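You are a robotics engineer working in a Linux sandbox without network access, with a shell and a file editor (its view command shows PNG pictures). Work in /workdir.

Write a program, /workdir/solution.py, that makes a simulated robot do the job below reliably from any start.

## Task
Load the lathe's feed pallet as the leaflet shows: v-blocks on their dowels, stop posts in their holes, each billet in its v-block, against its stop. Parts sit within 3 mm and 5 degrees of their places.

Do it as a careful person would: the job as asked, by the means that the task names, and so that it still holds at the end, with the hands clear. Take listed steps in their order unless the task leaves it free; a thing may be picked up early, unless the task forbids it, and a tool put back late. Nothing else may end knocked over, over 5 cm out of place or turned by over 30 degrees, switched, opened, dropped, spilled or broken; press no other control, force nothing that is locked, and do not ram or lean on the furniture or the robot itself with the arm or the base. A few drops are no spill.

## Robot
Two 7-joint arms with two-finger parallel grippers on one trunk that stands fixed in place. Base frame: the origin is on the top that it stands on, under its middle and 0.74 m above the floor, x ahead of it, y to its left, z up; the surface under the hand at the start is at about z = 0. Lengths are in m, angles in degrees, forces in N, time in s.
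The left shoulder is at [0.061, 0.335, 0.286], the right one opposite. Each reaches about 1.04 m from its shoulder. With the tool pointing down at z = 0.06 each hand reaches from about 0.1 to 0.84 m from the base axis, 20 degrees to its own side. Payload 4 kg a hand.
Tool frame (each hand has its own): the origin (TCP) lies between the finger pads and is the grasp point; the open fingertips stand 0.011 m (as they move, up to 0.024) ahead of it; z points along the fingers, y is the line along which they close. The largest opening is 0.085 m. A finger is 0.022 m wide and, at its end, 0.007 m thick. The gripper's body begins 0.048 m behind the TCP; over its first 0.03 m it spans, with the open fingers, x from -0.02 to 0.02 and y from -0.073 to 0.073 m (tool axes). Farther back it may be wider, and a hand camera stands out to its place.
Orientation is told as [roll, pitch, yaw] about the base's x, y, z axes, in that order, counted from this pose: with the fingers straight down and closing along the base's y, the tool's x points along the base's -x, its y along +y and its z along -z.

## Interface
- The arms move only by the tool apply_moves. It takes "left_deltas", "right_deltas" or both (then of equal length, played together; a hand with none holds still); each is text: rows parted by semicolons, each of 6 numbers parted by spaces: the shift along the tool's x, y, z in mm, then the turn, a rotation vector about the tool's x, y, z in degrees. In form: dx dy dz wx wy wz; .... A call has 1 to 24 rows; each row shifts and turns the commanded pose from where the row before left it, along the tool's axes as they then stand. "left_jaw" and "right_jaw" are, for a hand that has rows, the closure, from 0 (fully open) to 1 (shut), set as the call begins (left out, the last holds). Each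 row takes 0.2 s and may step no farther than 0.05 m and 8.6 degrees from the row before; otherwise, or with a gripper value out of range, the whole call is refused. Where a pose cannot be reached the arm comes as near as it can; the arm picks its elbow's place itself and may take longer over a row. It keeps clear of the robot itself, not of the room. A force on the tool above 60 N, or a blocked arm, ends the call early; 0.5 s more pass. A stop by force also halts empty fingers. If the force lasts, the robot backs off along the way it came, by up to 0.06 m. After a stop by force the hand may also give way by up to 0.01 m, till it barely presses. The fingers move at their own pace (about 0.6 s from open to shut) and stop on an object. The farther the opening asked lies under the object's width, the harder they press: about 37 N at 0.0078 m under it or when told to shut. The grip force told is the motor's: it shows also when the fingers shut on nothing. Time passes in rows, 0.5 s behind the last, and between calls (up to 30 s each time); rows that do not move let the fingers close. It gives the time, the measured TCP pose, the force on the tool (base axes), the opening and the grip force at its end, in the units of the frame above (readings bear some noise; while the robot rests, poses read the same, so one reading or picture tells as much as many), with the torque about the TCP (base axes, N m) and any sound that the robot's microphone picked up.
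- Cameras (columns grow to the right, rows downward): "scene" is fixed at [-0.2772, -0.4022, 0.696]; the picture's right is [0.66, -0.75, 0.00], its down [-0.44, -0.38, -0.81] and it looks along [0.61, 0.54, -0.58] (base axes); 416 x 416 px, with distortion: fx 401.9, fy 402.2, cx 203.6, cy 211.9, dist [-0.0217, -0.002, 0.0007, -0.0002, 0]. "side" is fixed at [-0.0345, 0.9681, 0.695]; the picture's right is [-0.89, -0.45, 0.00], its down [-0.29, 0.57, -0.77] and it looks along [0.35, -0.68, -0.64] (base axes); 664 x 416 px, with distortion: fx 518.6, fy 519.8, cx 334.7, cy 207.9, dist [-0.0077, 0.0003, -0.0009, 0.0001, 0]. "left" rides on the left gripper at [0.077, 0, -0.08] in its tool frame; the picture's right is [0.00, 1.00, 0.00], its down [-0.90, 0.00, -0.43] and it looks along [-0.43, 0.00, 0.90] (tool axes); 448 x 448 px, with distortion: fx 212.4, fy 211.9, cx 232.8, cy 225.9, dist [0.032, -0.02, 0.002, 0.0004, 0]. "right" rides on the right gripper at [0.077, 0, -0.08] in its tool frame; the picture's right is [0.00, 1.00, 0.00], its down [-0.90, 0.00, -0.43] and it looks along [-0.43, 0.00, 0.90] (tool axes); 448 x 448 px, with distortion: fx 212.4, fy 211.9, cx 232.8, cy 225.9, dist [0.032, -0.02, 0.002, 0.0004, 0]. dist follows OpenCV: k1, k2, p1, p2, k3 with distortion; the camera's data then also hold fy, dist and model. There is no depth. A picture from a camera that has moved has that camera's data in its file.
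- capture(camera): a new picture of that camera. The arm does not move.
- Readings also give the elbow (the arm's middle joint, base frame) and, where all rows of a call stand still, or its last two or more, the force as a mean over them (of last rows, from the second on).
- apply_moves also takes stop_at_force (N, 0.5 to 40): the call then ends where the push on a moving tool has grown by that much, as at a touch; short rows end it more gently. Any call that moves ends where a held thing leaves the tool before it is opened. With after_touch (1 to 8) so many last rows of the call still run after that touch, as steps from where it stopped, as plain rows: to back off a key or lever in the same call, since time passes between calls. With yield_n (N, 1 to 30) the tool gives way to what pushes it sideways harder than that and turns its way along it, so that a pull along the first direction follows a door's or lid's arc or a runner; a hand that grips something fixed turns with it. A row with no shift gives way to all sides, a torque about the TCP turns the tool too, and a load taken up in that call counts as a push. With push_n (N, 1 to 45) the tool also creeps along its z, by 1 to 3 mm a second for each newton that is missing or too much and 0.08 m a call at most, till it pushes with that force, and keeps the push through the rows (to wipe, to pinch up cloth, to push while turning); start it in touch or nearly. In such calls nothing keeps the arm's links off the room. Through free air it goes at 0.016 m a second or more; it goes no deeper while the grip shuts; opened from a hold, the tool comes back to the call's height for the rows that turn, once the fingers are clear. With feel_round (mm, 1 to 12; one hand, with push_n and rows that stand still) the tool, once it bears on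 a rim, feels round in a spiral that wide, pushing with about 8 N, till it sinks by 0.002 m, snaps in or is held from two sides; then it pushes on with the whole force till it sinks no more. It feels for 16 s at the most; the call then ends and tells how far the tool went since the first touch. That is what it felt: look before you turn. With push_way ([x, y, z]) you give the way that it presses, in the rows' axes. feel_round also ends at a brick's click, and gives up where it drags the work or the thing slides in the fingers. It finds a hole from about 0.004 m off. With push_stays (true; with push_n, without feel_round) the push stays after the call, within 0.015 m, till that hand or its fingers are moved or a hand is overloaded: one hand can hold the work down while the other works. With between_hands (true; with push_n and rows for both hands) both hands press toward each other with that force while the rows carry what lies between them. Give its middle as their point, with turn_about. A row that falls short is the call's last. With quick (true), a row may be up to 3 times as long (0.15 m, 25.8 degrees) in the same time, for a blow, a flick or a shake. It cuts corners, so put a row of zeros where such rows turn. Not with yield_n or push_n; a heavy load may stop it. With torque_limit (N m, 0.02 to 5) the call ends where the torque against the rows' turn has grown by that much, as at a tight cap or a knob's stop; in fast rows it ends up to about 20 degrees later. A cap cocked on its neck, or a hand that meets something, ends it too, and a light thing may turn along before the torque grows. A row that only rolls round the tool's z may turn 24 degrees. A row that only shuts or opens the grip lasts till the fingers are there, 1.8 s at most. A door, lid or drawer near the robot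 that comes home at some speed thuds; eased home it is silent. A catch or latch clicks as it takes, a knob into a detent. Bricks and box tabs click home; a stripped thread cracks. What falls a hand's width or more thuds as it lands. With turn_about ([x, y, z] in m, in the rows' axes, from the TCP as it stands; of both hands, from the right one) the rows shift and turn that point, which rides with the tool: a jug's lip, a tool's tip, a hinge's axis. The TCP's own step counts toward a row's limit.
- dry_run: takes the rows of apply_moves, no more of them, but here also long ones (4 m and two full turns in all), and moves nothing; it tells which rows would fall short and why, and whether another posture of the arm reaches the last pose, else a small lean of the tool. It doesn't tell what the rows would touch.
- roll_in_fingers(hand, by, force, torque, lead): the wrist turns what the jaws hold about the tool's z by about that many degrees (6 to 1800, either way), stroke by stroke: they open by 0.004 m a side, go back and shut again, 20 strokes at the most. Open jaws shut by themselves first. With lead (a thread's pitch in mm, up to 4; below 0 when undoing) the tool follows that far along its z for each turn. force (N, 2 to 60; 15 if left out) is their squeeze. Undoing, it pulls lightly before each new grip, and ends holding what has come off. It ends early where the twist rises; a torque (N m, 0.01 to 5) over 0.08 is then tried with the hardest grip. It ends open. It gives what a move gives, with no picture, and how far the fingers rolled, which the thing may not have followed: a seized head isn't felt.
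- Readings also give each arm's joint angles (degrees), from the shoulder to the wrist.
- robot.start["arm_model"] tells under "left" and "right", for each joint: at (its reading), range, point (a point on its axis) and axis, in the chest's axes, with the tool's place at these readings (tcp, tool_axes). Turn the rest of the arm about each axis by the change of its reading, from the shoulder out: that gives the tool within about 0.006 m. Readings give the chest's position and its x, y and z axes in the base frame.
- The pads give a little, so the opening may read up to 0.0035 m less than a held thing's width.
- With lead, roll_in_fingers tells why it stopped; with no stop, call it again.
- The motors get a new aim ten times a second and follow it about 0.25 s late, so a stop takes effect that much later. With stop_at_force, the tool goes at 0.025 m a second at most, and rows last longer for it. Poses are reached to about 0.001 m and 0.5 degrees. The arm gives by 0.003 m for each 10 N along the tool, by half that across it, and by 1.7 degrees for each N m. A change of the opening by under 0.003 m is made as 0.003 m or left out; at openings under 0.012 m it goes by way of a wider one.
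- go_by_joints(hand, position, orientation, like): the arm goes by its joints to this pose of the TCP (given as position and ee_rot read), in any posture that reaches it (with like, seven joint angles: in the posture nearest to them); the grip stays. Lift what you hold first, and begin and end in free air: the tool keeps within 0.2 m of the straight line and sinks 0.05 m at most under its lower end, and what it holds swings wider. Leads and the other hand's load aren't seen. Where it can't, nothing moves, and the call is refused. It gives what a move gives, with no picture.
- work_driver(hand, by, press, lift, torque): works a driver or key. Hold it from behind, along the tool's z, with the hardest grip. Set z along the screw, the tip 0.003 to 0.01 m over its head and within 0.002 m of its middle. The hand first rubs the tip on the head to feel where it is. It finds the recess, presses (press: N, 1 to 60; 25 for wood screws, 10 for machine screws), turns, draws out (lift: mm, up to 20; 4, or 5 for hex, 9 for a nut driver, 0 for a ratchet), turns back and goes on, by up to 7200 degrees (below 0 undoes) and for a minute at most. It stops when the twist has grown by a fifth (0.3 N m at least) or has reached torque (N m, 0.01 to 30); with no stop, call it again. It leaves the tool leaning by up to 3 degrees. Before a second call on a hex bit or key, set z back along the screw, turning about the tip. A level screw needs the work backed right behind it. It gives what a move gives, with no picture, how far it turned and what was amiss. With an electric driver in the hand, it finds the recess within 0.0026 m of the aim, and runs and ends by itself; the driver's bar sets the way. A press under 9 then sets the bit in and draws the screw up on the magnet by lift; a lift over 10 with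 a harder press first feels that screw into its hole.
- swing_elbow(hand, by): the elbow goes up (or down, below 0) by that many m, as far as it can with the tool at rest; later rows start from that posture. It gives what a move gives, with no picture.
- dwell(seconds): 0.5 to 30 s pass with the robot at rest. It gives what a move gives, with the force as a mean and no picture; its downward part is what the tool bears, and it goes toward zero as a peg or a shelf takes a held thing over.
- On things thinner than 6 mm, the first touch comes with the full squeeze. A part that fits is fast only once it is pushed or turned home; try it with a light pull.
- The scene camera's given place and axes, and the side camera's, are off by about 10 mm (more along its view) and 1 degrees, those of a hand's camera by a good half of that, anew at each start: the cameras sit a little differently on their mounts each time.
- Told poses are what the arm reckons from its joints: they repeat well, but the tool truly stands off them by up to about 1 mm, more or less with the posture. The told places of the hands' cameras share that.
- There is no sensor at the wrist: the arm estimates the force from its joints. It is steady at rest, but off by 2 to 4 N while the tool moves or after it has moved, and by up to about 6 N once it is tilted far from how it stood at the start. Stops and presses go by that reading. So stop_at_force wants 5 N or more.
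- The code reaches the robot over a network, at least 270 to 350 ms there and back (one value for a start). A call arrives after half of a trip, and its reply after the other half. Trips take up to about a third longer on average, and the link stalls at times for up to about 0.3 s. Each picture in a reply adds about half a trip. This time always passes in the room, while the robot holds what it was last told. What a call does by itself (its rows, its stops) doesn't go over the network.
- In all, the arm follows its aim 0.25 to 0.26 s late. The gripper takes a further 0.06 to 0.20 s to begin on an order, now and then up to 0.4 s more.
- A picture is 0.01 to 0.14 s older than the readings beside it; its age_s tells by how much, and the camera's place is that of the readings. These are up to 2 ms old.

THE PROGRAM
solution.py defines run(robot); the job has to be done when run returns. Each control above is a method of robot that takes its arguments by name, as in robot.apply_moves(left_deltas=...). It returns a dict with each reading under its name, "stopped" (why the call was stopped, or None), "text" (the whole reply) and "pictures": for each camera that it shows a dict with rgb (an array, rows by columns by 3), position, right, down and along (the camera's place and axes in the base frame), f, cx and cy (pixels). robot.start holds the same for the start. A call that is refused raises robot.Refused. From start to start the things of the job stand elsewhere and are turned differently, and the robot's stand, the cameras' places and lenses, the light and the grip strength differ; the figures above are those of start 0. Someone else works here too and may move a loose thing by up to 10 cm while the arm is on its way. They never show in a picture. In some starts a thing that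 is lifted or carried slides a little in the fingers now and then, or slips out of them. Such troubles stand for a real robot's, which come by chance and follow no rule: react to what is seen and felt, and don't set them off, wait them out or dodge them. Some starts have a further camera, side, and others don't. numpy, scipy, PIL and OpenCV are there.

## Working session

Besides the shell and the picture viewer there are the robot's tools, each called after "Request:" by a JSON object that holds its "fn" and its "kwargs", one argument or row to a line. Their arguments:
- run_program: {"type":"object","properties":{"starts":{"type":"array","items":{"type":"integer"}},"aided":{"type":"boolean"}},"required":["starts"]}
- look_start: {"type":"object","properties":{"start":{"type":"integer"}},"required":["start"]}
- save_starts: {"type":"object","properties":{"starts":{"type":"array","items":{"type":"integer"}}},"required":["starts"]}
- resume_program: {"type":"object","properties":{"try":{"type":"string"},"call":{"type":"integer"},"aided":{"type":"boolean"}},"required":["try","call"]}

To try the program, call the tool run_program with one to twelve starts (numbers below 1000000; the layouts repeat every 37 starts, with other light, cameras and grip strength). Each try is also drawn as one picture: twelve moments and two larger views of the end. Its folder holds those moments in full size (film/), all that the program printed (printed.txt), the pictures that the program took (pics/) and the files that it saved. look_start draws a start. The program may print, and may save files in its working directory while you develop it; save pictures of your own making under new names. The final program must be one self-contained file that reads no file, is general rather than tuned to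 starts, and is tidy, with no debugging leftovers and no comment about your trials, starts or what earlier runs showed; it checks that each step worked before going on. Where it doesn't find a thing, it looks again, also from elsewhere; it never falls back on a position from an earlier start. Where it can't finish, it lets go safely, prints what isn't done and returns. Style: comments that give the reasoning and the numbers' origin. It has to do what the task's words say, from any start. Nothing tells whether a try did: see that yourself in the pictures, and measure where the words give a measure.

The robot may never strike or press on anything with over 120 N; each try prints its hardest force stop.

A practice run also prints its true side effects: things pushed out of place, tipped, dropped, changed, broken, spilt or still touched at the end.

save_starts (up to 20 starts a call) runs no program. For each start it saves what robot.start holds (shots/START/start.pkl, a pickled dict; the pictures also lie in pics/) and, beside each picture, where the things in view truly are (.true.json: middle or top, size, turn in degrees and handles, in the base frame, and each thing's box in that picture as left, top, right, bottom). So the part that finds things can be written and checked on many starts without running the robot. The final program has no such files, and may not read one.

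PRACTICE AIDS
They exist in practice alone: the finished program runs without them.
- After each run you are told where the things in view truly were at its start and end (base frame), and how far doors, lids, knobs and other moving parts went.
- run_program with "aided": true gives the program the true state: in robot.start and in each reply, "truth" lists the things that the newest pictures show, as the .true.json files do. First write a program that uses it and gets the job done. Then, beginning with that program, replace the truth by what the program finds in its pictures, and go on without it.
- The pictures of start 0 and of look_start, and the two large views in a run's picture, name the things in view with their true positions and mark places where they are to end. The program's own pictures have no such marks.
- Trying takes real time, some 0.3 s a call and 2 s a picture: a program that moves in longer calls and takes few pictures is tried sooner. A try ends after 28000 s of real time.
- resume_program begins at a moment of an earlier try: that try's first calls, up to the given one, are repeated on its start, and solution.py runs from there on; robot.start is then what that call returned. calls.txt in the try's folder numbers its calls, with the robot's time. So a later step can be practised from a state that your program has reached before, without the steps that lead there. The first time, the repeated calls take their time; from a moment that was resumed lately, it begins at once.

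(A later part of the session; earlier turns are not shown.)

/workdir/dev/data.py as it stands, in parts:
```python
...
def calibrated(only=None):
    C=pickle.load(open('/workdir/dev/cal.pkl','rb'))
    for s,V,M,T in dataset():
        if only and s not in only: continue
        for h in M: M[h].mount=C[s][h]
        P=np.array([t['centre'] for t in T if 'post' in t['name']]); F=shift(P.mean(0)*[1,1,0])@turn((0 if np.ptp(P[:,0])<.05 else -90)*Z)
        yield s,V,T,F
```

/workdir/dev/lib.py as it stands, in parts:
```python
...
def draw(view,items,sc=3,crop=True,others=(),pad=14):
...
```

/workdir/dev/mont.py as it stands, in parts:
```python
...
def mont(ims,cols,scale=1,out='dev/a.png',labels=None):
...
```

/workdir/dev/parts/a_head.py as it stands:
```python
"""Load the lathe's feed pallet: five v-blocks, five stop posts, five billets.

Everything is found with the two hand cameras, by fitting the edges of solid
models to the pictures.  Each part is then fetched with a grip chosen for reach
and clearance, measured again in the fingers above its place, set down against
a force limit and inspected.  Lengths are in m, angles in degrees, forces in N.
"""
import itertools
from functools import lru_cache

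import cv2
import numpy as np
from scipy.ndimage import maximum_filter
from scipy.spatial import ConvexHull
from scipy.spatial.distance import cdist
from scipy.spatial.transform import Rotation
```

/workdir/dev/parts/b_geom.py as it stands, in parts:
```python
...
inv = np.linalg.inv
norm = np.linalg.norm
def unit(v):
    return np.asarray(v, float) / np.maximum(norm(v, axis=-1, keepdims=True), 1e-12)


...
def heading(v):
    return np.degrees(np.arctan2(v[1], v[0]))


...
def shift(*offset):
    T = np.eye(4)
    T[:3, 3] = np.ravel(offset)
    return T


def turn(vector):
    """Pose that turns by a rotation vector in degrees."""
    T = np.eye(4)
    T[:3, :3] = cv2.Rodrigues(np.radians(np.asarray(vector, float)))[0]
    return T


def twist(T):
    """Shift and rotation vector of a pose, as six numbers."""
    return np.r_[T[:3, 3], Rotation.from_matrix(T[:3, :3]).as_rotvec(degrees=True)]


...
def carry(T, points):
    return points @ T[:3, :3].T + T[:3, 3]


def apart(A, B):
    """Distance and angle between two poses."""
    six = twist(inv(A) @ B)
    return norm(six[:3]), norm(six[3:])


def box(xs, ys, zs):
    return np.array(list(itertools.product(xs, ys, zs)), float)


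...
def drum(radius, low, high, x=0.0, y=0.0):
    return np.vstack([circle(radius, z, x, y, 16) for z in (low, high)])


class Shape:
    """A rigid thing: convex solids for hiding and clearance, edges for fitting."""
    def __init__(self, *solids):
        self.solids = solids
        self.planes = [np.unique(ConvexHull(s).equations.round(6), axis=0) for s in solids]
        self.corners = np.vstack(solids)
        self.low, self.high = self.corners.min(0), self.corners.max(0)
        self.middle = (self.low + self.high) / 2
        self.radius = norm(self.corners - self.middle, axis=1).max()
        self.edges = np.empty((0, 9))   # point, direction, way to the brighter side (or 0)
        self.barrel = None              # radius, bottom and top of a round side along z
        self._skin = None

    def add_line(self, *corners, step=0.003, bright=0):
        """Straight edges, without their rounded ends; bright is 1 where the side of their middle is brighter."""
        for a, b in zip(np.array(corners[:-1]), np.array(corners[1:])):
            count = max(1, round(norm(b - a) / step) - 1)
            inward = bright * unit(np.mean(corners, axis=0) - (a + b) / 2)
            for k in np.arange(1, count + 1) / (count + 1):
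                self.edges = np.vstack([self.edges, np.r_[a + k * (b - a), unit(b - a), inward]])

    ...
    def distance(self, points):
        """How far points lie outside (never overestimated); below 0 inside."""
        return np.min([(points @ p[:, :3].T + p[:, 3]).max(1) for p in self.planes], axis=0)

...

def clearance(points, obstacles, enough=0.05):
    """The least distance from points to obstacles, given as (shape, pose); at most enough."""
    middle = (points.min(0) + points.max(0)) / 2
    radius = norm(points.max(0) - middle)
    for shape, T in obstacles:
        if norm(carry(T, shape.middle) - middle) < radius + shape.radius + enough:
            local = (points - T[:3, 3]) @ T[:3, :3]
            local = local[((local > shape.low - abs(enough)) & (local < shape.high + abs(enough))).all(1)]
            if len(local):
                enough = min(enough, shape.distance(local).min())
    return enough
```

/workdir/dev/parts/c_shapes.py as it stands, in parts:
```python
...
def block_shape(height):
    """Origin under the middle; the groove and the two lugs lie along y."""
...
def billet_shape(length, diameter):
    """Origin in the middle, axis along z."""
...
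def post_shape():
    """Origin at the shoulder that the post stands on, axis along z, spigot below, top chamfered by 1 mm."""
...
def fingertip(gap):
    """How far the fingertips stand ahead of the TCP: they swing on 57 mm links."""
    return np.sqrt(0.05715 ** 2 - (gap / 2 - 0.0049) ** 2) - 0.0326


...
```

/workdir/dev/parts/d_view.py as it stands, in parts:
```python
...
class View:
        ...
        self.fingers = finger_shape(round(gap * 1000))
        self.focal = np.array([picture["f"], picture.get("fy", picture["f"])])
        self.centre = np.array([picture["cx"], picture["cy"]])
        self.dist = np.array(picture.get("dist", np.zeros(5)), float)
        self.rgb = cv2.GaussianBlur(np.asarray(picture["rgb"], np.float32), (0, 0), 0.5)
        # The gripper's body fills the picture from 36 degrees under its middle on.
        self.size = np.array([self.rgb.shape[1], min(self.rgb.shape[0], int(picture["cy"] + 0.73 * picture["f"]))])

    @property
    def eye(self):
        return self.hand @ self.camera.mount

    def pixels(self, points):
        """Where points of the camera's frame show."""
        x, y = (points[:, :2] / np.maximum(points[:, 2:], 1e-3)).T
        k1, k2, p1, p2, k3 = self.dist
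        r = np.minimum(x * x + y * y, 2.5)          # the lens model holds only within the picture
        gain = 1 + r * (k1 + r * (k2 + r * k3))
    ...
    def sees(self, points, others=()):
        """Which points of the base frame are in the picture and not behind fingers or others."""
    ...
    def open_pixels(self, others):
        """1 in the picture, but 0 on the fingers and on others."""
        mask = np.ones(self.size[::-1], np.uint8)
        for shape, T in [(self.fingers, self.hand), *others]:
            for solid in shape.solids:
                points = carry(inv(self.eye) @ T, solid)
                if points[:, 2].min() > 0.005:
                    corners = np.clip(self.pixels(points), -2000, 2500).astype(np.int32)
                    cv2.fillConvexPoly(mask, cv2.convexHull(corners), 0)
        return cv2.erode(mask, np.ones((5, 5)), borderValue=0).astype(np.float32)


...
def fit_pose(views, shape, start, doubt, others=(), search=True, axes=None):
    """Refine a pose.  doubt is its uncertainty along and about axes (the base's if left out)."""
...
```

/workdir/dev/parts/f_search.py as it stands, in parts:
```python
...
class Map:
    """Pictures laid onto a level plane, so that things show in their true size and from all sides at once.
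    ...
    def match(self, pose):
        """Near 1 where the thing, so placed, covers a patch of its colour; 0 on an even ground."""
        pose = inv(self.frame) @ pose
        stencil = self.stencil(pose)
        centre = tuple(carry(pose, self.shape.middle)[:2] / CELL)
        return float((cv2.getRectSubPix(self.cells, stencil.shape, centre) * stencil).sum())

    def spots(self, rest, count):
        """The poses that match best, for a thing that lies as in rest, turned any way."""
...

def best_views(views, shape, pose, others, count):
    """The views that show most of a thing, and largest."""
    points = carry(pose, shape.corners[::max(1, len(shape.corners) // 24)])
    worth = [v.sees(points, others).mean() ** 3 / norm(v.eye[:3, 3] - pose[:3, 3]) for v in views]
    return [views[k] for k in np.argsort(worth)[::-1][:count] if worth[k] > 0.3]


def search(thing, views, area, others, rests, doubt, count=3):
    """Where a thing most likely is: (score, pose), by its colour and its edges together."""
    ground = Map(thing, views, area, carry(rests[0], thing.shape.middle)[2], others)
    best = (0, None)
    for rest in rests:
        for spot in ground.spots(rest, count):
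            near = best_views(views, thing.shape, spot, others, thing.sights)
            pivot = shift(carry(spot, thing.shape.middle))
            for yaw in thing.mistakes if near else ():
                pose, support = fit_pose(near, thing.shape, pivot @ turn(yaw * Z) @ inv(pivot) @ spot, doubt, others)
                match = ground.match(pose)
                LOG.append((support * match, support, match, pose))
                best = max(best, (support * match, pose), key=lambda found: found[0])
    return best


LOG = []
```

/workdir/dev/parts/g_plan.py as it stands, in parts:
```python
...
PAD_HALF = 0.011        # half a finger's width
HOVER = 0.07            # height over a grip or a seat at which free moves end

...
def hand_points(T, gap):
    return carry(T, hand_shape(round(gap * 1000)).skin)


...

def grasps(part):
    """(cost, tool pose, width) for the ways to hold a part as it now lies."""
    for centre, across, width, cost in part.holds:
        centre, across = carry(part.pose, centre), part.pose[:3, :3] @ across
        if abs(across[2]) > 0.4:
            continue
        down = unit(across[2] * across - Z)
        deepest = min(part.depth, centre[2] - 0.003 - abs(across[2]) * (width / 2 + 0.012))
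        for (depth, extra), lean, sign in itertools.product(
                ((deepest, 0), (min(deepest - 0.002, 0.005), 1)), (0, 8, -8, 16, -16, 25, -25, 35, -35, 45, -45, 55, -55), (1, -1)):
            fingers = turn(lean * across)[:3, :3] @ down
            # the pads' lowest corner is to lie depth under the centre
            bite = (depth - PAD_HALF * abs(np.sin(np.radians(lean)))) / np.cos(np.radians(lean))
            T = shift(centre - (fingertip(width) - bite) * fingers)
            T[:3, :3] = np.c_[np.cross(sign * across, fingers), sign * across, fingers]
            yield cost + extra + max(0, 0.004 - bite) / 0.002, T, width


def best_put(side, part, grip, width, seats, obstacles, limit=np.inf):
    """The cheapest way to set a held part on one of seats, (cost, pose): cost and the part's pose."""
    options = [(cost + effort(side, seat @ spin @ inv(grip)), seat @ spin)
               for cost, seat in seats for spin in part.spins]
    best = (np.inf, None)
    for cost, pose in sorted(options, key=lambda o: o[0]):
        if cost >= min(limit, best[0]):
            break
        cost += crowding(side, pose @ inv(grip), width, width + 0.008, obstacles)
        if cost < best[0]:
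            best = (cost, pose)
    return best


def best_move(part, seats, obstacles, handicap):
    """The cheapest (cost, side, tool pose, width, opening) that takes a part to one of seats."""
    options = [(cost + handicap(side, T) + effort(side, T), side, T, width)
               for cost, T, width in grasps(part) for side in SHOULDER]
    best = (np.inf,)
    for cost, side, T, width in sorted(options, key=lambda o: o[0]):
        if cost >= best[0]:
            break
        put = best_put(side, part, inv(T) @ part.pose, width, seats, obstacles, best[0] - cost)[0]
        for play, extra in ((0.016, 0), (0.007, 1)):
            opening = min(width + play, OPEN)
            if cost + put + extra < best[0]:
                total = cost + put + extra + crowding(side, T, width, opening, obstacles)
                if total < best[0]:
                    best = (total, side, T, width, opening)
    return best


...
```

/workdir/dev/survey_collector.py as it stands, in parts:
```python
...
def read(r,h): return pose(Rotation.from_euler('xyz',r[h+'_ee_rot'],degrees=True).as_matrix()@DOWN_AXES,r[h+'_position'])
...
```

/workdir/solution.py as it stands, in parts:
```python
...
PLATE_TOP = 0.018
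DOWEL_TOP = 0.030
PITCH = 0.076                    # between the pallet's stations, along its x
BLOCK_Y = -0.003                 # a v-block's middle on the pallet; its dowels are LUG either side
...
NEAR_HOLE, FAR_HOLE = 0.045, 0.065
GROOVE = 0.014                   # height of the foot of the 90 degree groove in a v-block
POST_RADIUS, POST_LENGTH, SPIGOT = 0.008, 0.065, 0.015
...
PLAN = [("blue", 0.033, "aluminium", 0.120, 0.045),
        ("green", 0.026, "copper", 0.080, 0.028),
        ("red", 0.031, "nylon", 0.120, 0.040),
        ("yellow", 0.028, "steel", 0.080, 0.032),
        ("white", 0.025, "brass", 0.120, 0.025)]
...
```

View /workdir/dev/a.png

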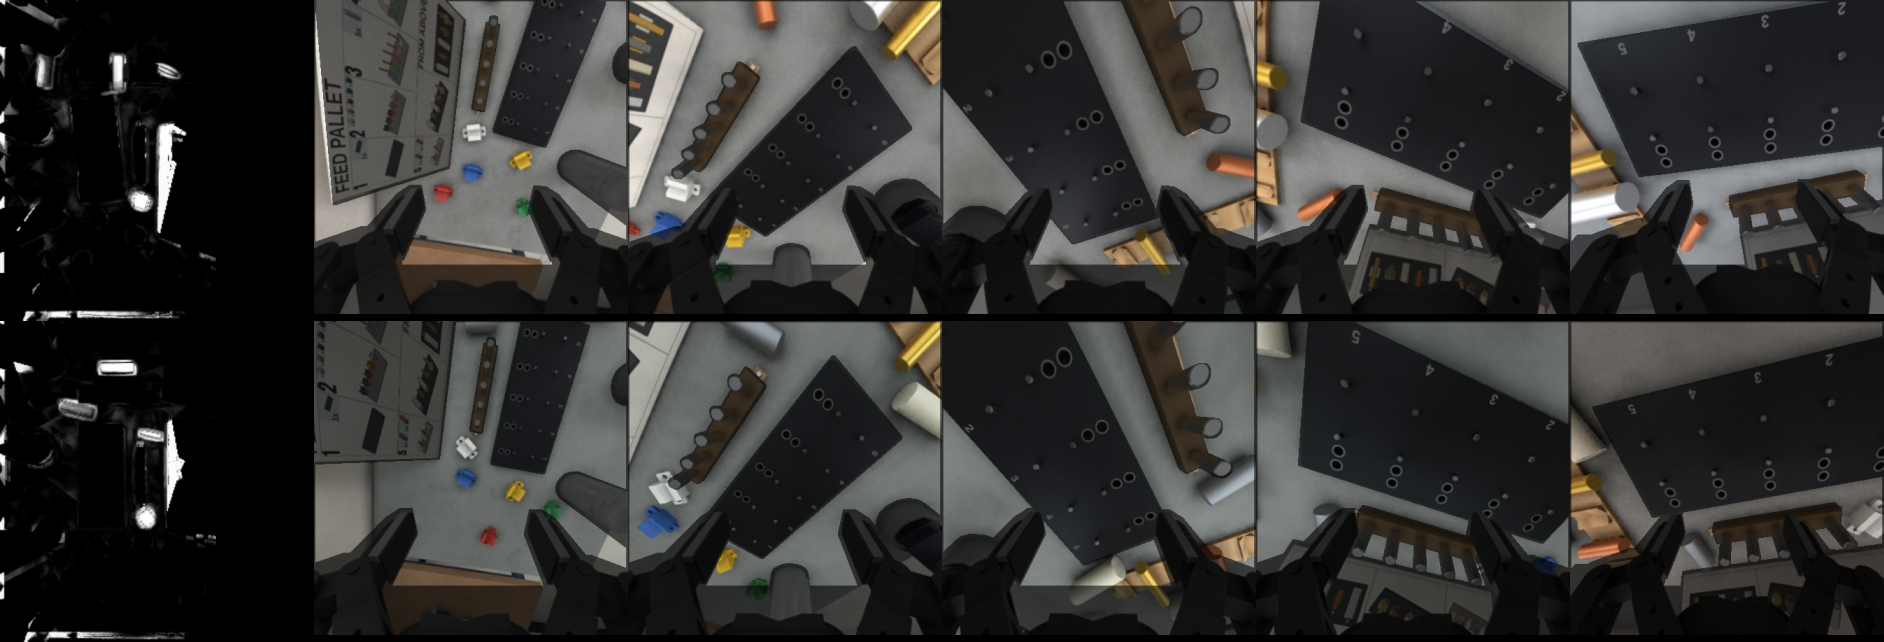

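```bash
cd /workdir
python3 - <<'EOF'
p='/workdir/dev/parts/b_geom.py'; s=open(p).read()
a=s.index('    @property\n    def skin'); b=s.index('def clearance')
s=s[:a]+'''    @cached_property
    def skins(self):
        """Points on each solid's surface, about a fifth of its size apart."""
        weights = np.array([w for w in itertools.product(range(6), repeat=3) if sum(w) == 5]) / 5
        skins = []
        for solid in self.solids:
            points = np.vstack([solid, *weights @ solid[ConvexHull(solid).simplices]])
            cell = np.clip(np.ptp(solid, axis=0) / 4, 0.002, 0.012)
            skins.append(points[np.unique(np.round(points / cell), axis=0, return_index=True)[1]])
        return skins

    @cached_property
    def skin(self):
        points = np.vstack(self.skins)
        return points[self.distance(points) > -1e-4]


'''+s[b:]
s=s.replace('        self._skin = None\n','')
open(p,'w').write(s)
p='/workdir/dev/parts/a_head.py'; s=open(p).read()
s=s.replace('import lru_cache','import cached_property, lru_cache')
open(p,'w').write(s)
p='/workdir/dev/parts/d_view.py'; s=open(p).read()
s=s.replace('''            for solid in shape.solids:
                points = carry(inv(self.eye) @ T, solid)
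                if points[:, 2].min() > 0.005:
                    corners = np.clip(self.pixels(points), -2000, 2500).astype(np.int32)
                    cv2.fillConvexPoly(mask, cv2.convexHull(corners), 0)
''','''            for skin in shape.skins:
                points = carry(inv(self.eye) @ T, skin)
                points = points[points[:, 2] > 0.1 * norm(points, axis=1)]      # those before the lens
                if len(points):
                    cv2.fillConvexPoly(mask, cv2.convexHull(self.pixels(points).astype(np.int32)), 0)
''')
open(p,'w').write(s)

p='/workdir/dev/parts/f_search.py'; s=open(p).read()
a=s.index('def best_views')
s=s[:a]+'''def best_views(views, shape, pose, others, count):
    """The views that show most of a thing, and largest."""
    points = carry(pose, shape.skin[::max(1, len(shape.skin) // 40)])
    worth = [v.sees(points, others).mean() ** 3 / norm(v.eye[:3, 3] - pose[:3, 3]) for v in views]
    return [views[k] for k in np.argsort(worth)[::-1][:count] if worth[k] > 0.2]


def search(thing, views, area, others, rests, doubt, sights=3):
    """Where a thing most likely is, by its colour and its edges together; None if nowhere.

    rests are the ways it may lie, each with the turns that its footprint cannot tell apart.
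    The score is the edges' support times the colour's match: true finds have 0.3 to 0.8.
    """
    best = (0.22, None)
    for rest, yaws in rests:
        ground = Map(thing, views, area, carry(rest, thing.shape.middle)[2], others)
        for spot in ground.spots(rest, 3):
            near = best_views(views, thing.shape, spot, others, sights)
            pivot = shift(carry(spot, thing.shape.middle))
            for yaw in yaws if near else ():
                pose, support = fit_pose(near, thing.shape, pivot @ turn(yaw * Z) @ inv(pivot) @ spot, doubt, others)
                best = max(best, (support * ground.match(pose), pose), key=lambda found: found[0])
    return best


'''
open(p,'w').write(s)

p='/workdir/dev/parts/g_plan.py'; s=open(p).read()
a=s.index('def grasps'); b=s.index('def best_put')
s=s[:a]+'''def grasps(part):
    """(cost, tool pose, width) for the ways to hold a part as it now lies."""
    for centre, across, width, cost in part.holds:
        centre, across = carry(part.pose, centre), part.pose[:3, :3] @ across
        if abs(across[2]) > 0.45:
            continue
        down = unit(across[2] * across - Z)
        deepest = min(part.depth, centre[2] - 0.003 - abs(across[2]) * (width / 2 + 0.012))
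        for (depth, extra), lean, sign in itertools.product(((deepest, 0), (deepest / 2, 1)), LEANS, (1, -1)):
            if depth < 0.0015:
                continue
            # The pads' lowest corner lies depth under the centre, and the centre
            # lies in the middle of the span of the pads that reaches below it.
            fingers = turn(lean * across)[:3, :3] @ down
            sine, cosine = abs(np.sin(np.radians(lean))), np.cos(np.radians(lean))
            span = min(2 * PAD_HALF, depth / max(sine, 1e-6))
            bite = (depth - span / 2 * sine) / cosine
            low_side = np.sign(lean) * np.cross(fingers, across)
            T = shift(centre - (fingertip(width) - bite) * fingers - (PAD_HALF - span / 2) * low_side)
            T[:3, :3] = np.c_[np.cross(sign * across, fingers), sign * across, fingers]
            yield cost + extra + (2 * PAD_HALF - span) / 0.010, T, width


'''+s[b:]
s=s.replace('''HOVER = 0.07 ''','''LEANS = (0, 8, -8, 16, -16, 25, -25, 35, -35, 45, -45, 55, -55)
HOVER = 0.06 ''')
s=s.replace('''        put = best_put(side, part, inv(T)''','''        if clearance(hand_points(T, width + 0.003), [(part.shape, part.pose)], 0.001) < 0:
            continue
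        put = best_put(side, part, inv(T)''')
open(p,'w').write(s)
EOF
cat > dev/parts/f_parts.py <<'EOF'
# ------------------------------------------------------- the parts and places

class Thing:
    """Something that is looked for: its shape, its colour and where it is."""

    def __init__(self, name, colour, shape, rests):
        self.name, self.colour, self.shape = name, colour, shape
        self.rests = rests      # how it may lie on the bench, the usual way first; see search()
        self.pose = None        # in the base frame; None while it is not known


class Part(Thing):
    """A thing that goes onto the pallet."""

    step = 0            # of the leaflet
    depth = 0.010       # how far past the centre of a hold the fingertips go
    lead = 0.0          # how far over its seat it first meets the pallet
    doubt = ()          # how far off a found pose may be, along and about the base's axes
    holds = ()          # (centre, closing direction, width, cost)
    spins = ()          # turns that leave it looking the same

    def __init__(self, name, colour, shape, rests, station, y, z):
        super().__init__(name, colour, shape, rests)
        self.station = station
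        self.place = shift(PITCH * (station - 2), y, PLATE_TOP + z)     # on the pallet
        self.done = False
        self.last_seen = None       # a point near which to look when the pose is lost
        self.failures = []          # (side, tool pose) of grips that did not work

    def lying(self, vector):
        """Turned by a rotation vector and set on the bench."""
        return shift(0, 0, -carry(turn(vector), self.shape.corners)[:, 2].min()) @ turn(vector)

    def normal(self, pose):
        """The same pose, told in the way that the holds expect."""
        return pose

    def offset(self, seat):
        """How far it is from a seat: distance and angle."""
        angle = min(apart(self.pose, seat @ spin)[1] for spin in self.spins)
        return norm(carry(self.pose, self.shape.middle) - carry(seat, self.shape.middle)), angle


class Block(Part):
    step, lead, doubt = 1, DOWEL_TOP - PLATE_TOP, (0.004, 0.004, 0.001, 0, 0, 12)
    spins = (np.eye(4), turn(180 * Z))
    # By its sides; by the ends of its body, in the middle or at one cheek; by its lugs.
    holds = ((GROOVE * Z, X, 0.048, 0), (0.018 * Z, Y, 0.040, 2), ((0.016, 0, 0.023), Y, 0.040, 5),
             ((-0.016, 0, 0.023), Y, 0.040, 5), (0.005 * Z, Y, 0.074, 8))

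    def __init__(self, station, colour, height):
        super().__init__(f"{colour} v-block", colour, block_shape(height), [], station, BLOCK_Y, 0)
        half, whole = range(0, 180, 60), range(0, 360, 60)
        self.rests = [(np.eye(4), half), (self.lying(90 * Y), whole),
                      (self.lying(180 * Y), half), (self.lying(126 * X), whole)]


class Round(Part):
    """A part that is round about its z."""

    def normal(self, pose):
        return pose @ turn(heading(-pose[2, :2]) * Z) if abs(pose[2, 2]) < 0.8 else pose     # x points down

    def offset(self, seat):
        angle = min(np.degrees(np.arccos(min(1, self.pose[:3, 2] @ (seat @ spin)[:3, 2]))) for spin in self.spins)
        return super().offset(seat)[0], angle


class Post(Round):
    step, lead, doubt = 2, SPIGOT, (0.003, 0.003, 0.001, 1, 1, 0)
    spins = [turn(a * Z) for a in range(0, 360, 30)]
    holds = [(height * Z, turn(a * Z)[:3, 0], 2 * POST_RADIUS, cost)
             for a in range(0, 180, 30) for height, cost in ((0.039, 0), (0.028, 1))]

    def __init__(self, station, hole):
        super().__init__(f"stop post {station + 1}", "steel", post_shape(), [], station, hole, 0)
        self.rests = [(self.lying(90 * Y), (0, 180)), (self.lying(180 * Y), (0,))]


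class Billet(Round):
    lead, doubt = 0.008, (0.004, 0.004, 0.004, 6, 6, 4)
    spins = [turn(flip * X) @ turn(roll * Z) for flip in (0, 180) for roll in (0, 18, -18)]

    def __init__(self, station, metal, length, diameter, hole, block_height):
        axis = GROOVE + diameter / np.sqrt(2)       # its height in the 90 degree groove
        super().__init__(f"{metal} billet", metal, billet_shape(length, diameter), [],
                         station, hole - POST_RADIUS - length / 2, axis)
        self.place = self.place @ turn(90 * Z) @ turn(90 * Y)
        self.step = 3 if hole == FAR_HOLE else 4
        self.depth = min(self.depth, axis - block_height - 0.001)       # the fingertips must clear the block
        self.rests = [(shift(0.005 * Z) @ self.lying(90 * Y), (0,))]    # on the bench, or 10 mm up on its rack
        self.holds = [(along * Z, turn(roll * Z)[:3, 1], diameter, abs(along) / 0.005 + abs(roll) / 10)
                      for along in (0, 0.012, -0.012) for roll in (0, 18, -18)]


def make_parts():
    parts = []
    for station, (colour, height, metal, length, diameter) in enumerate(PLAN):
        hole = FAR_HOLE if length > 0.1 else NEAR_HOLE
        parts += [Block(station, colour, height), Post(station, hole),
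                  Billet(station, metal, length, diameter, hole, height)]
    return sorted(parts, key=lambda part: part.step)


# The robot's own columns and the foot of its camera pole, as the hand cameras show them.
ROBOT = [(Shape(drum(0.05, 0, 0.34)), shift(0.06, y, 0)) for y in (-0.33, 0.33)]
ROBOT.append((Shape(drum(0.055, 0, 0.16)), np.eye(4)))

# The post rack is screwed to the bench, so the bench is told from it, with x toward the wall.
BENCH_TOP = (shift(-0.125, 0.025, 0), 0.41, 0.61)
WALL = Shape(box((0.32, 0.5), (-2, 2), (0, 1.5)))
BILLET_RACK = Shape(box((-0.24, 0.07), (-0.34, -0.28), (0, 0.008)))


EOF
python3 - <<'EOF'
exec(open('/workdir/dev/data.py').read())
ims=[]
BR=Shape(box((-0.24,0.07),(-0.34,-0.28),(0,0.008)))
for z in (0,.008): BR.add_line(*((-.085+x*.155,-.31+y*.03,z) for x,y in SQUARE),step=.005)
for s,V,T,F in calibrated():
    near=best_views(V,BR,F,[],3); P,sup=fit_pose(near,BR,F,(.01,.01,.002,0,0,1)); print(s,(twist(inv(F)@P)*[1e3,1e3,1e3,1,1,1]).round(1),round(sup,2))
    if s in (13,26,5): ims+=[draw(v,[(BR,F)],sc=2) for v in near]
mont(ims,3,1)
EOF
```

```text
10 [-1.4  4.8  5.1  0.   0.   0.6] 0.6
5 [ 4.4  3.2  1.   0.   0.  -0.5] 0.61
0 [ 2.7 -3.   0.9  0.   0.  -0.2] 0.51
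13 [ 3.2 -1.2  0.9  0.   0.   0.5] 0.58
17 [ 3.1 -4.7 -0.8  0.   0.   0.1] 0.61
23 [-2.4  2.   4.   0.   0.   0.4] 0.55
24 [ 2.9 -2.7 -1.5  0.   0.  -0. ] 0.56
26 [ 2.6 -3.5  3.8  0.   0.  -0.1] 0.63
28 [-2.2 -1.5  5.1  0.   0.   0.1] 0.59
29 [-3.  -2.8 -3.2  0.   0.   0.7] 0.5
30 [ 1.4 -3.9  1.6  0.   0.   0. ] 0.62
32 [-1.2 -2.3  3.8  0.   0.   0.4] 0.56
35 [-0.5  1.7  6.3  0.   0.   0. ] 0.58
7 [ 3.7 -2.9 -1.7  0.   0.   0. ] 0.54
```

View /workdir/dev/a.png

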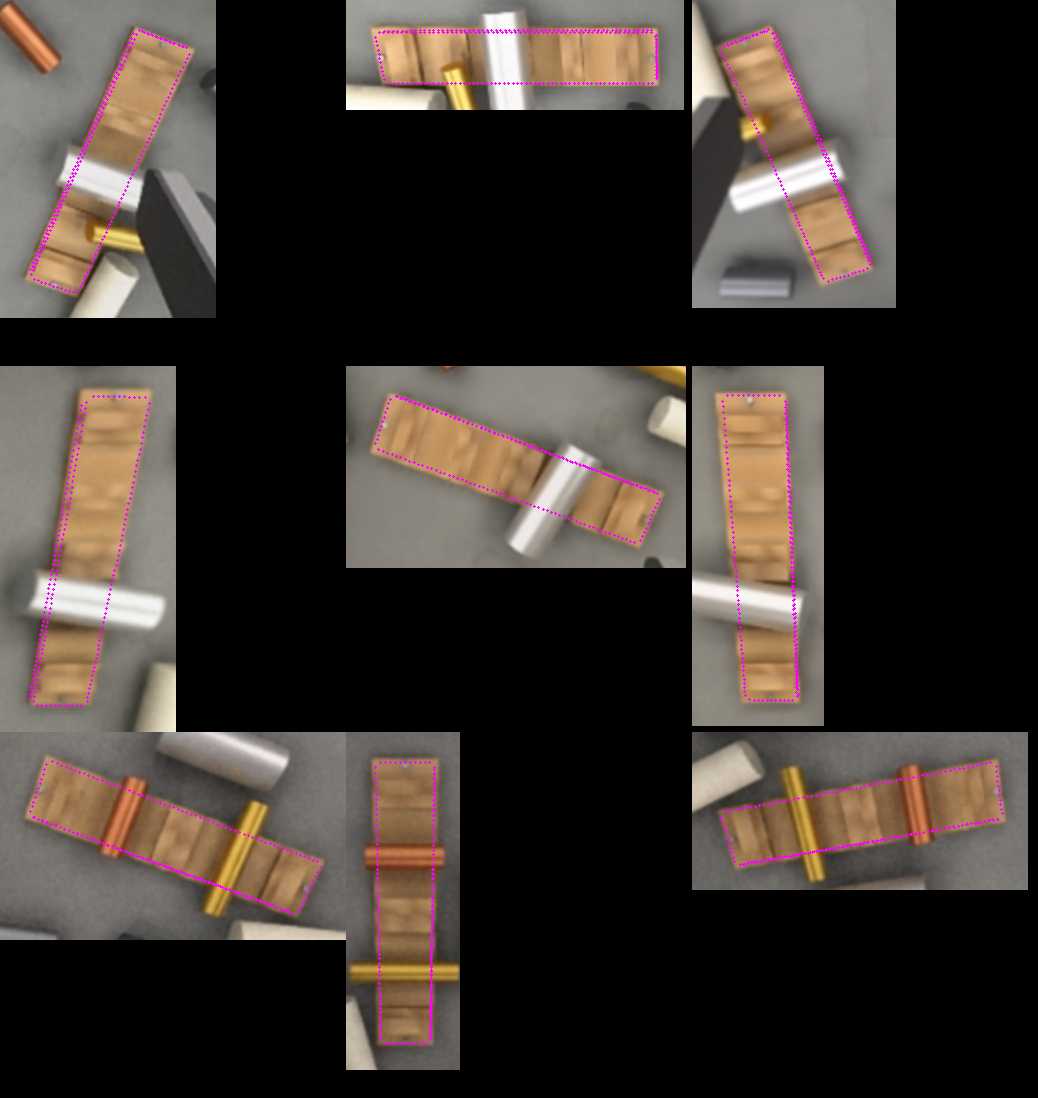

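```bash
cd /workdir && ls -la dev dev/parts && wc -l dev/parts/*.py
```

```text
dev:
total 15964
drwxr-xr-x 3 agent agent    4096 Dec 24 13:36 .
drwxr-xr-x 7 agent agent    4096 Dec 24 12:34 ..
-rw-r--r-- 1 agent agent  670012 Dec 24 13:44 a.png
-rw-r--r-- 1 agent agent 1356719 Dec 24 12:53 b.png
-rw-r--r-- 1 agent agent    3078 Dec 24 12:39 ba.py
-rw-r--r-- 1 agent agent    1381 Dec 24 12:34 base.py
-rwxr-xr-x 1 agent agent     343 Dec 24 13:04 build.sh
-rw-r--r-- 1 agent agent    4753 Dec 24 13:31 cal.pkl
-rw-r--r-- 1 agent agent    1577 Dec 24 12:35 cam.py
-rw-r--r-- 1 agent agent    1242 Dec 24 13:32 data.py
-rw-r--r-- 1 agent agent     196 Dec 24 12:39 he0.pkl
-rw-r--r-- 1 agent agent    3499 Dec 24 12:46 kin0.py
-rw-r--r-- 1 agent agent    1447 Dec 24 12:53 lib.py
-rw-r--r-- 1 agent agent     648 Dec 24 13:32 mkcal.py
-rw-r--r-- 1 agent agent     777 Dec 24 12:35 mont.py
-rw-r--r-- 1 agent agent    8190 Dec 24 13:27 old_view.py
drwxr-xr-x 2 agent agent    4096 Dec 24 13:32 parts
-rw-r--r-- 1 agent agent    1501 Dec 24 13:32 rec.py
-rw-r--r-- 1 agent agent 4643978 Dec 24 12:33 side0.png
-rw-r--r-- 1 agent agent 4795240 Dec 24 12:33 side1.png
-rw-r--r-- 1 agent agent 4759501 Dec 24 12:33 side2.png
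-rw-r--r-- 1 agent agent    3472 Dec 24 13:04 stub.py
-rw-r--r-- 1 agent agent    4773 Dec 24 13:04 survey_collector.py
-rw-r--r-- 1 agent agent    1934 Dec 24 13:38 t_find.py
-rw-r--r-- 1 agent agent    1394 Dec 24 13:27 t_fit.py
-rw-r--r-- 1 agent agent    1768 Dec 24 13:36 t_fit2.py
-rw-r--r-- 1 agent agent     855 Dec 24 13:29 t_fix.py
-rw-r--r-- 1 agent agent    1156 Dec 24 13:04 t_plan.py
-rw-r--r-- 1 agent agent    1388 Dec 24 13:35 t_vis.py
-rw-r--r-- 1 agent agent     749 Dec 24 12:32 tab.py

dev/parts:
total 80
drwxr-xr-x 2 agent agent  4096 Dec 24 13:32 .
drwxr-xr-x 3 agent agent  4096 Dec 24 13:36 ..
-rw-r--r-- 1 agent agent   662 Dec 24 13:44 a_head.py
-rw-r--r-- 1 agent agent  5800 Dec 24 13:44 b_geom.py
-rw-r--r-- 1 agent agent  6433 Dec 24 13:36 c_shapes.py
-rw-r--r-- 1 agent agent 11290 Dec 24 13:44 d_view.py
-rw-r--r-- 1 agent agent  7511 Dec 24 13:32 e_arm.py
-rw-r--r-- 1 agent agent  5506 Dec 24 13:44 f_parts.py
-rw-r--r-- 1 agent agent  6716 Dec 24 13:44 f_search.py
-rw-r--r-- 1 agent agent  5950 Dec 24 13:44 g_plan.py
-rw-r--r-- 1 agent agent  6578 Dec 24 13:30 h_job.py
   17 dev/parts/a_head.py
  155 dev/parts/b_geom.py
  135 dev/parts/c_shapes.py
  226 dev/parts/d_view.py
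  165 dev/parts/e_arm.py
  114 dev/parts/f_parts.py
  124 dev/parts/f_search.py
  131 dev/parts/g_plan.py
  157 dev/parts/h_job.py
 1224 total
```

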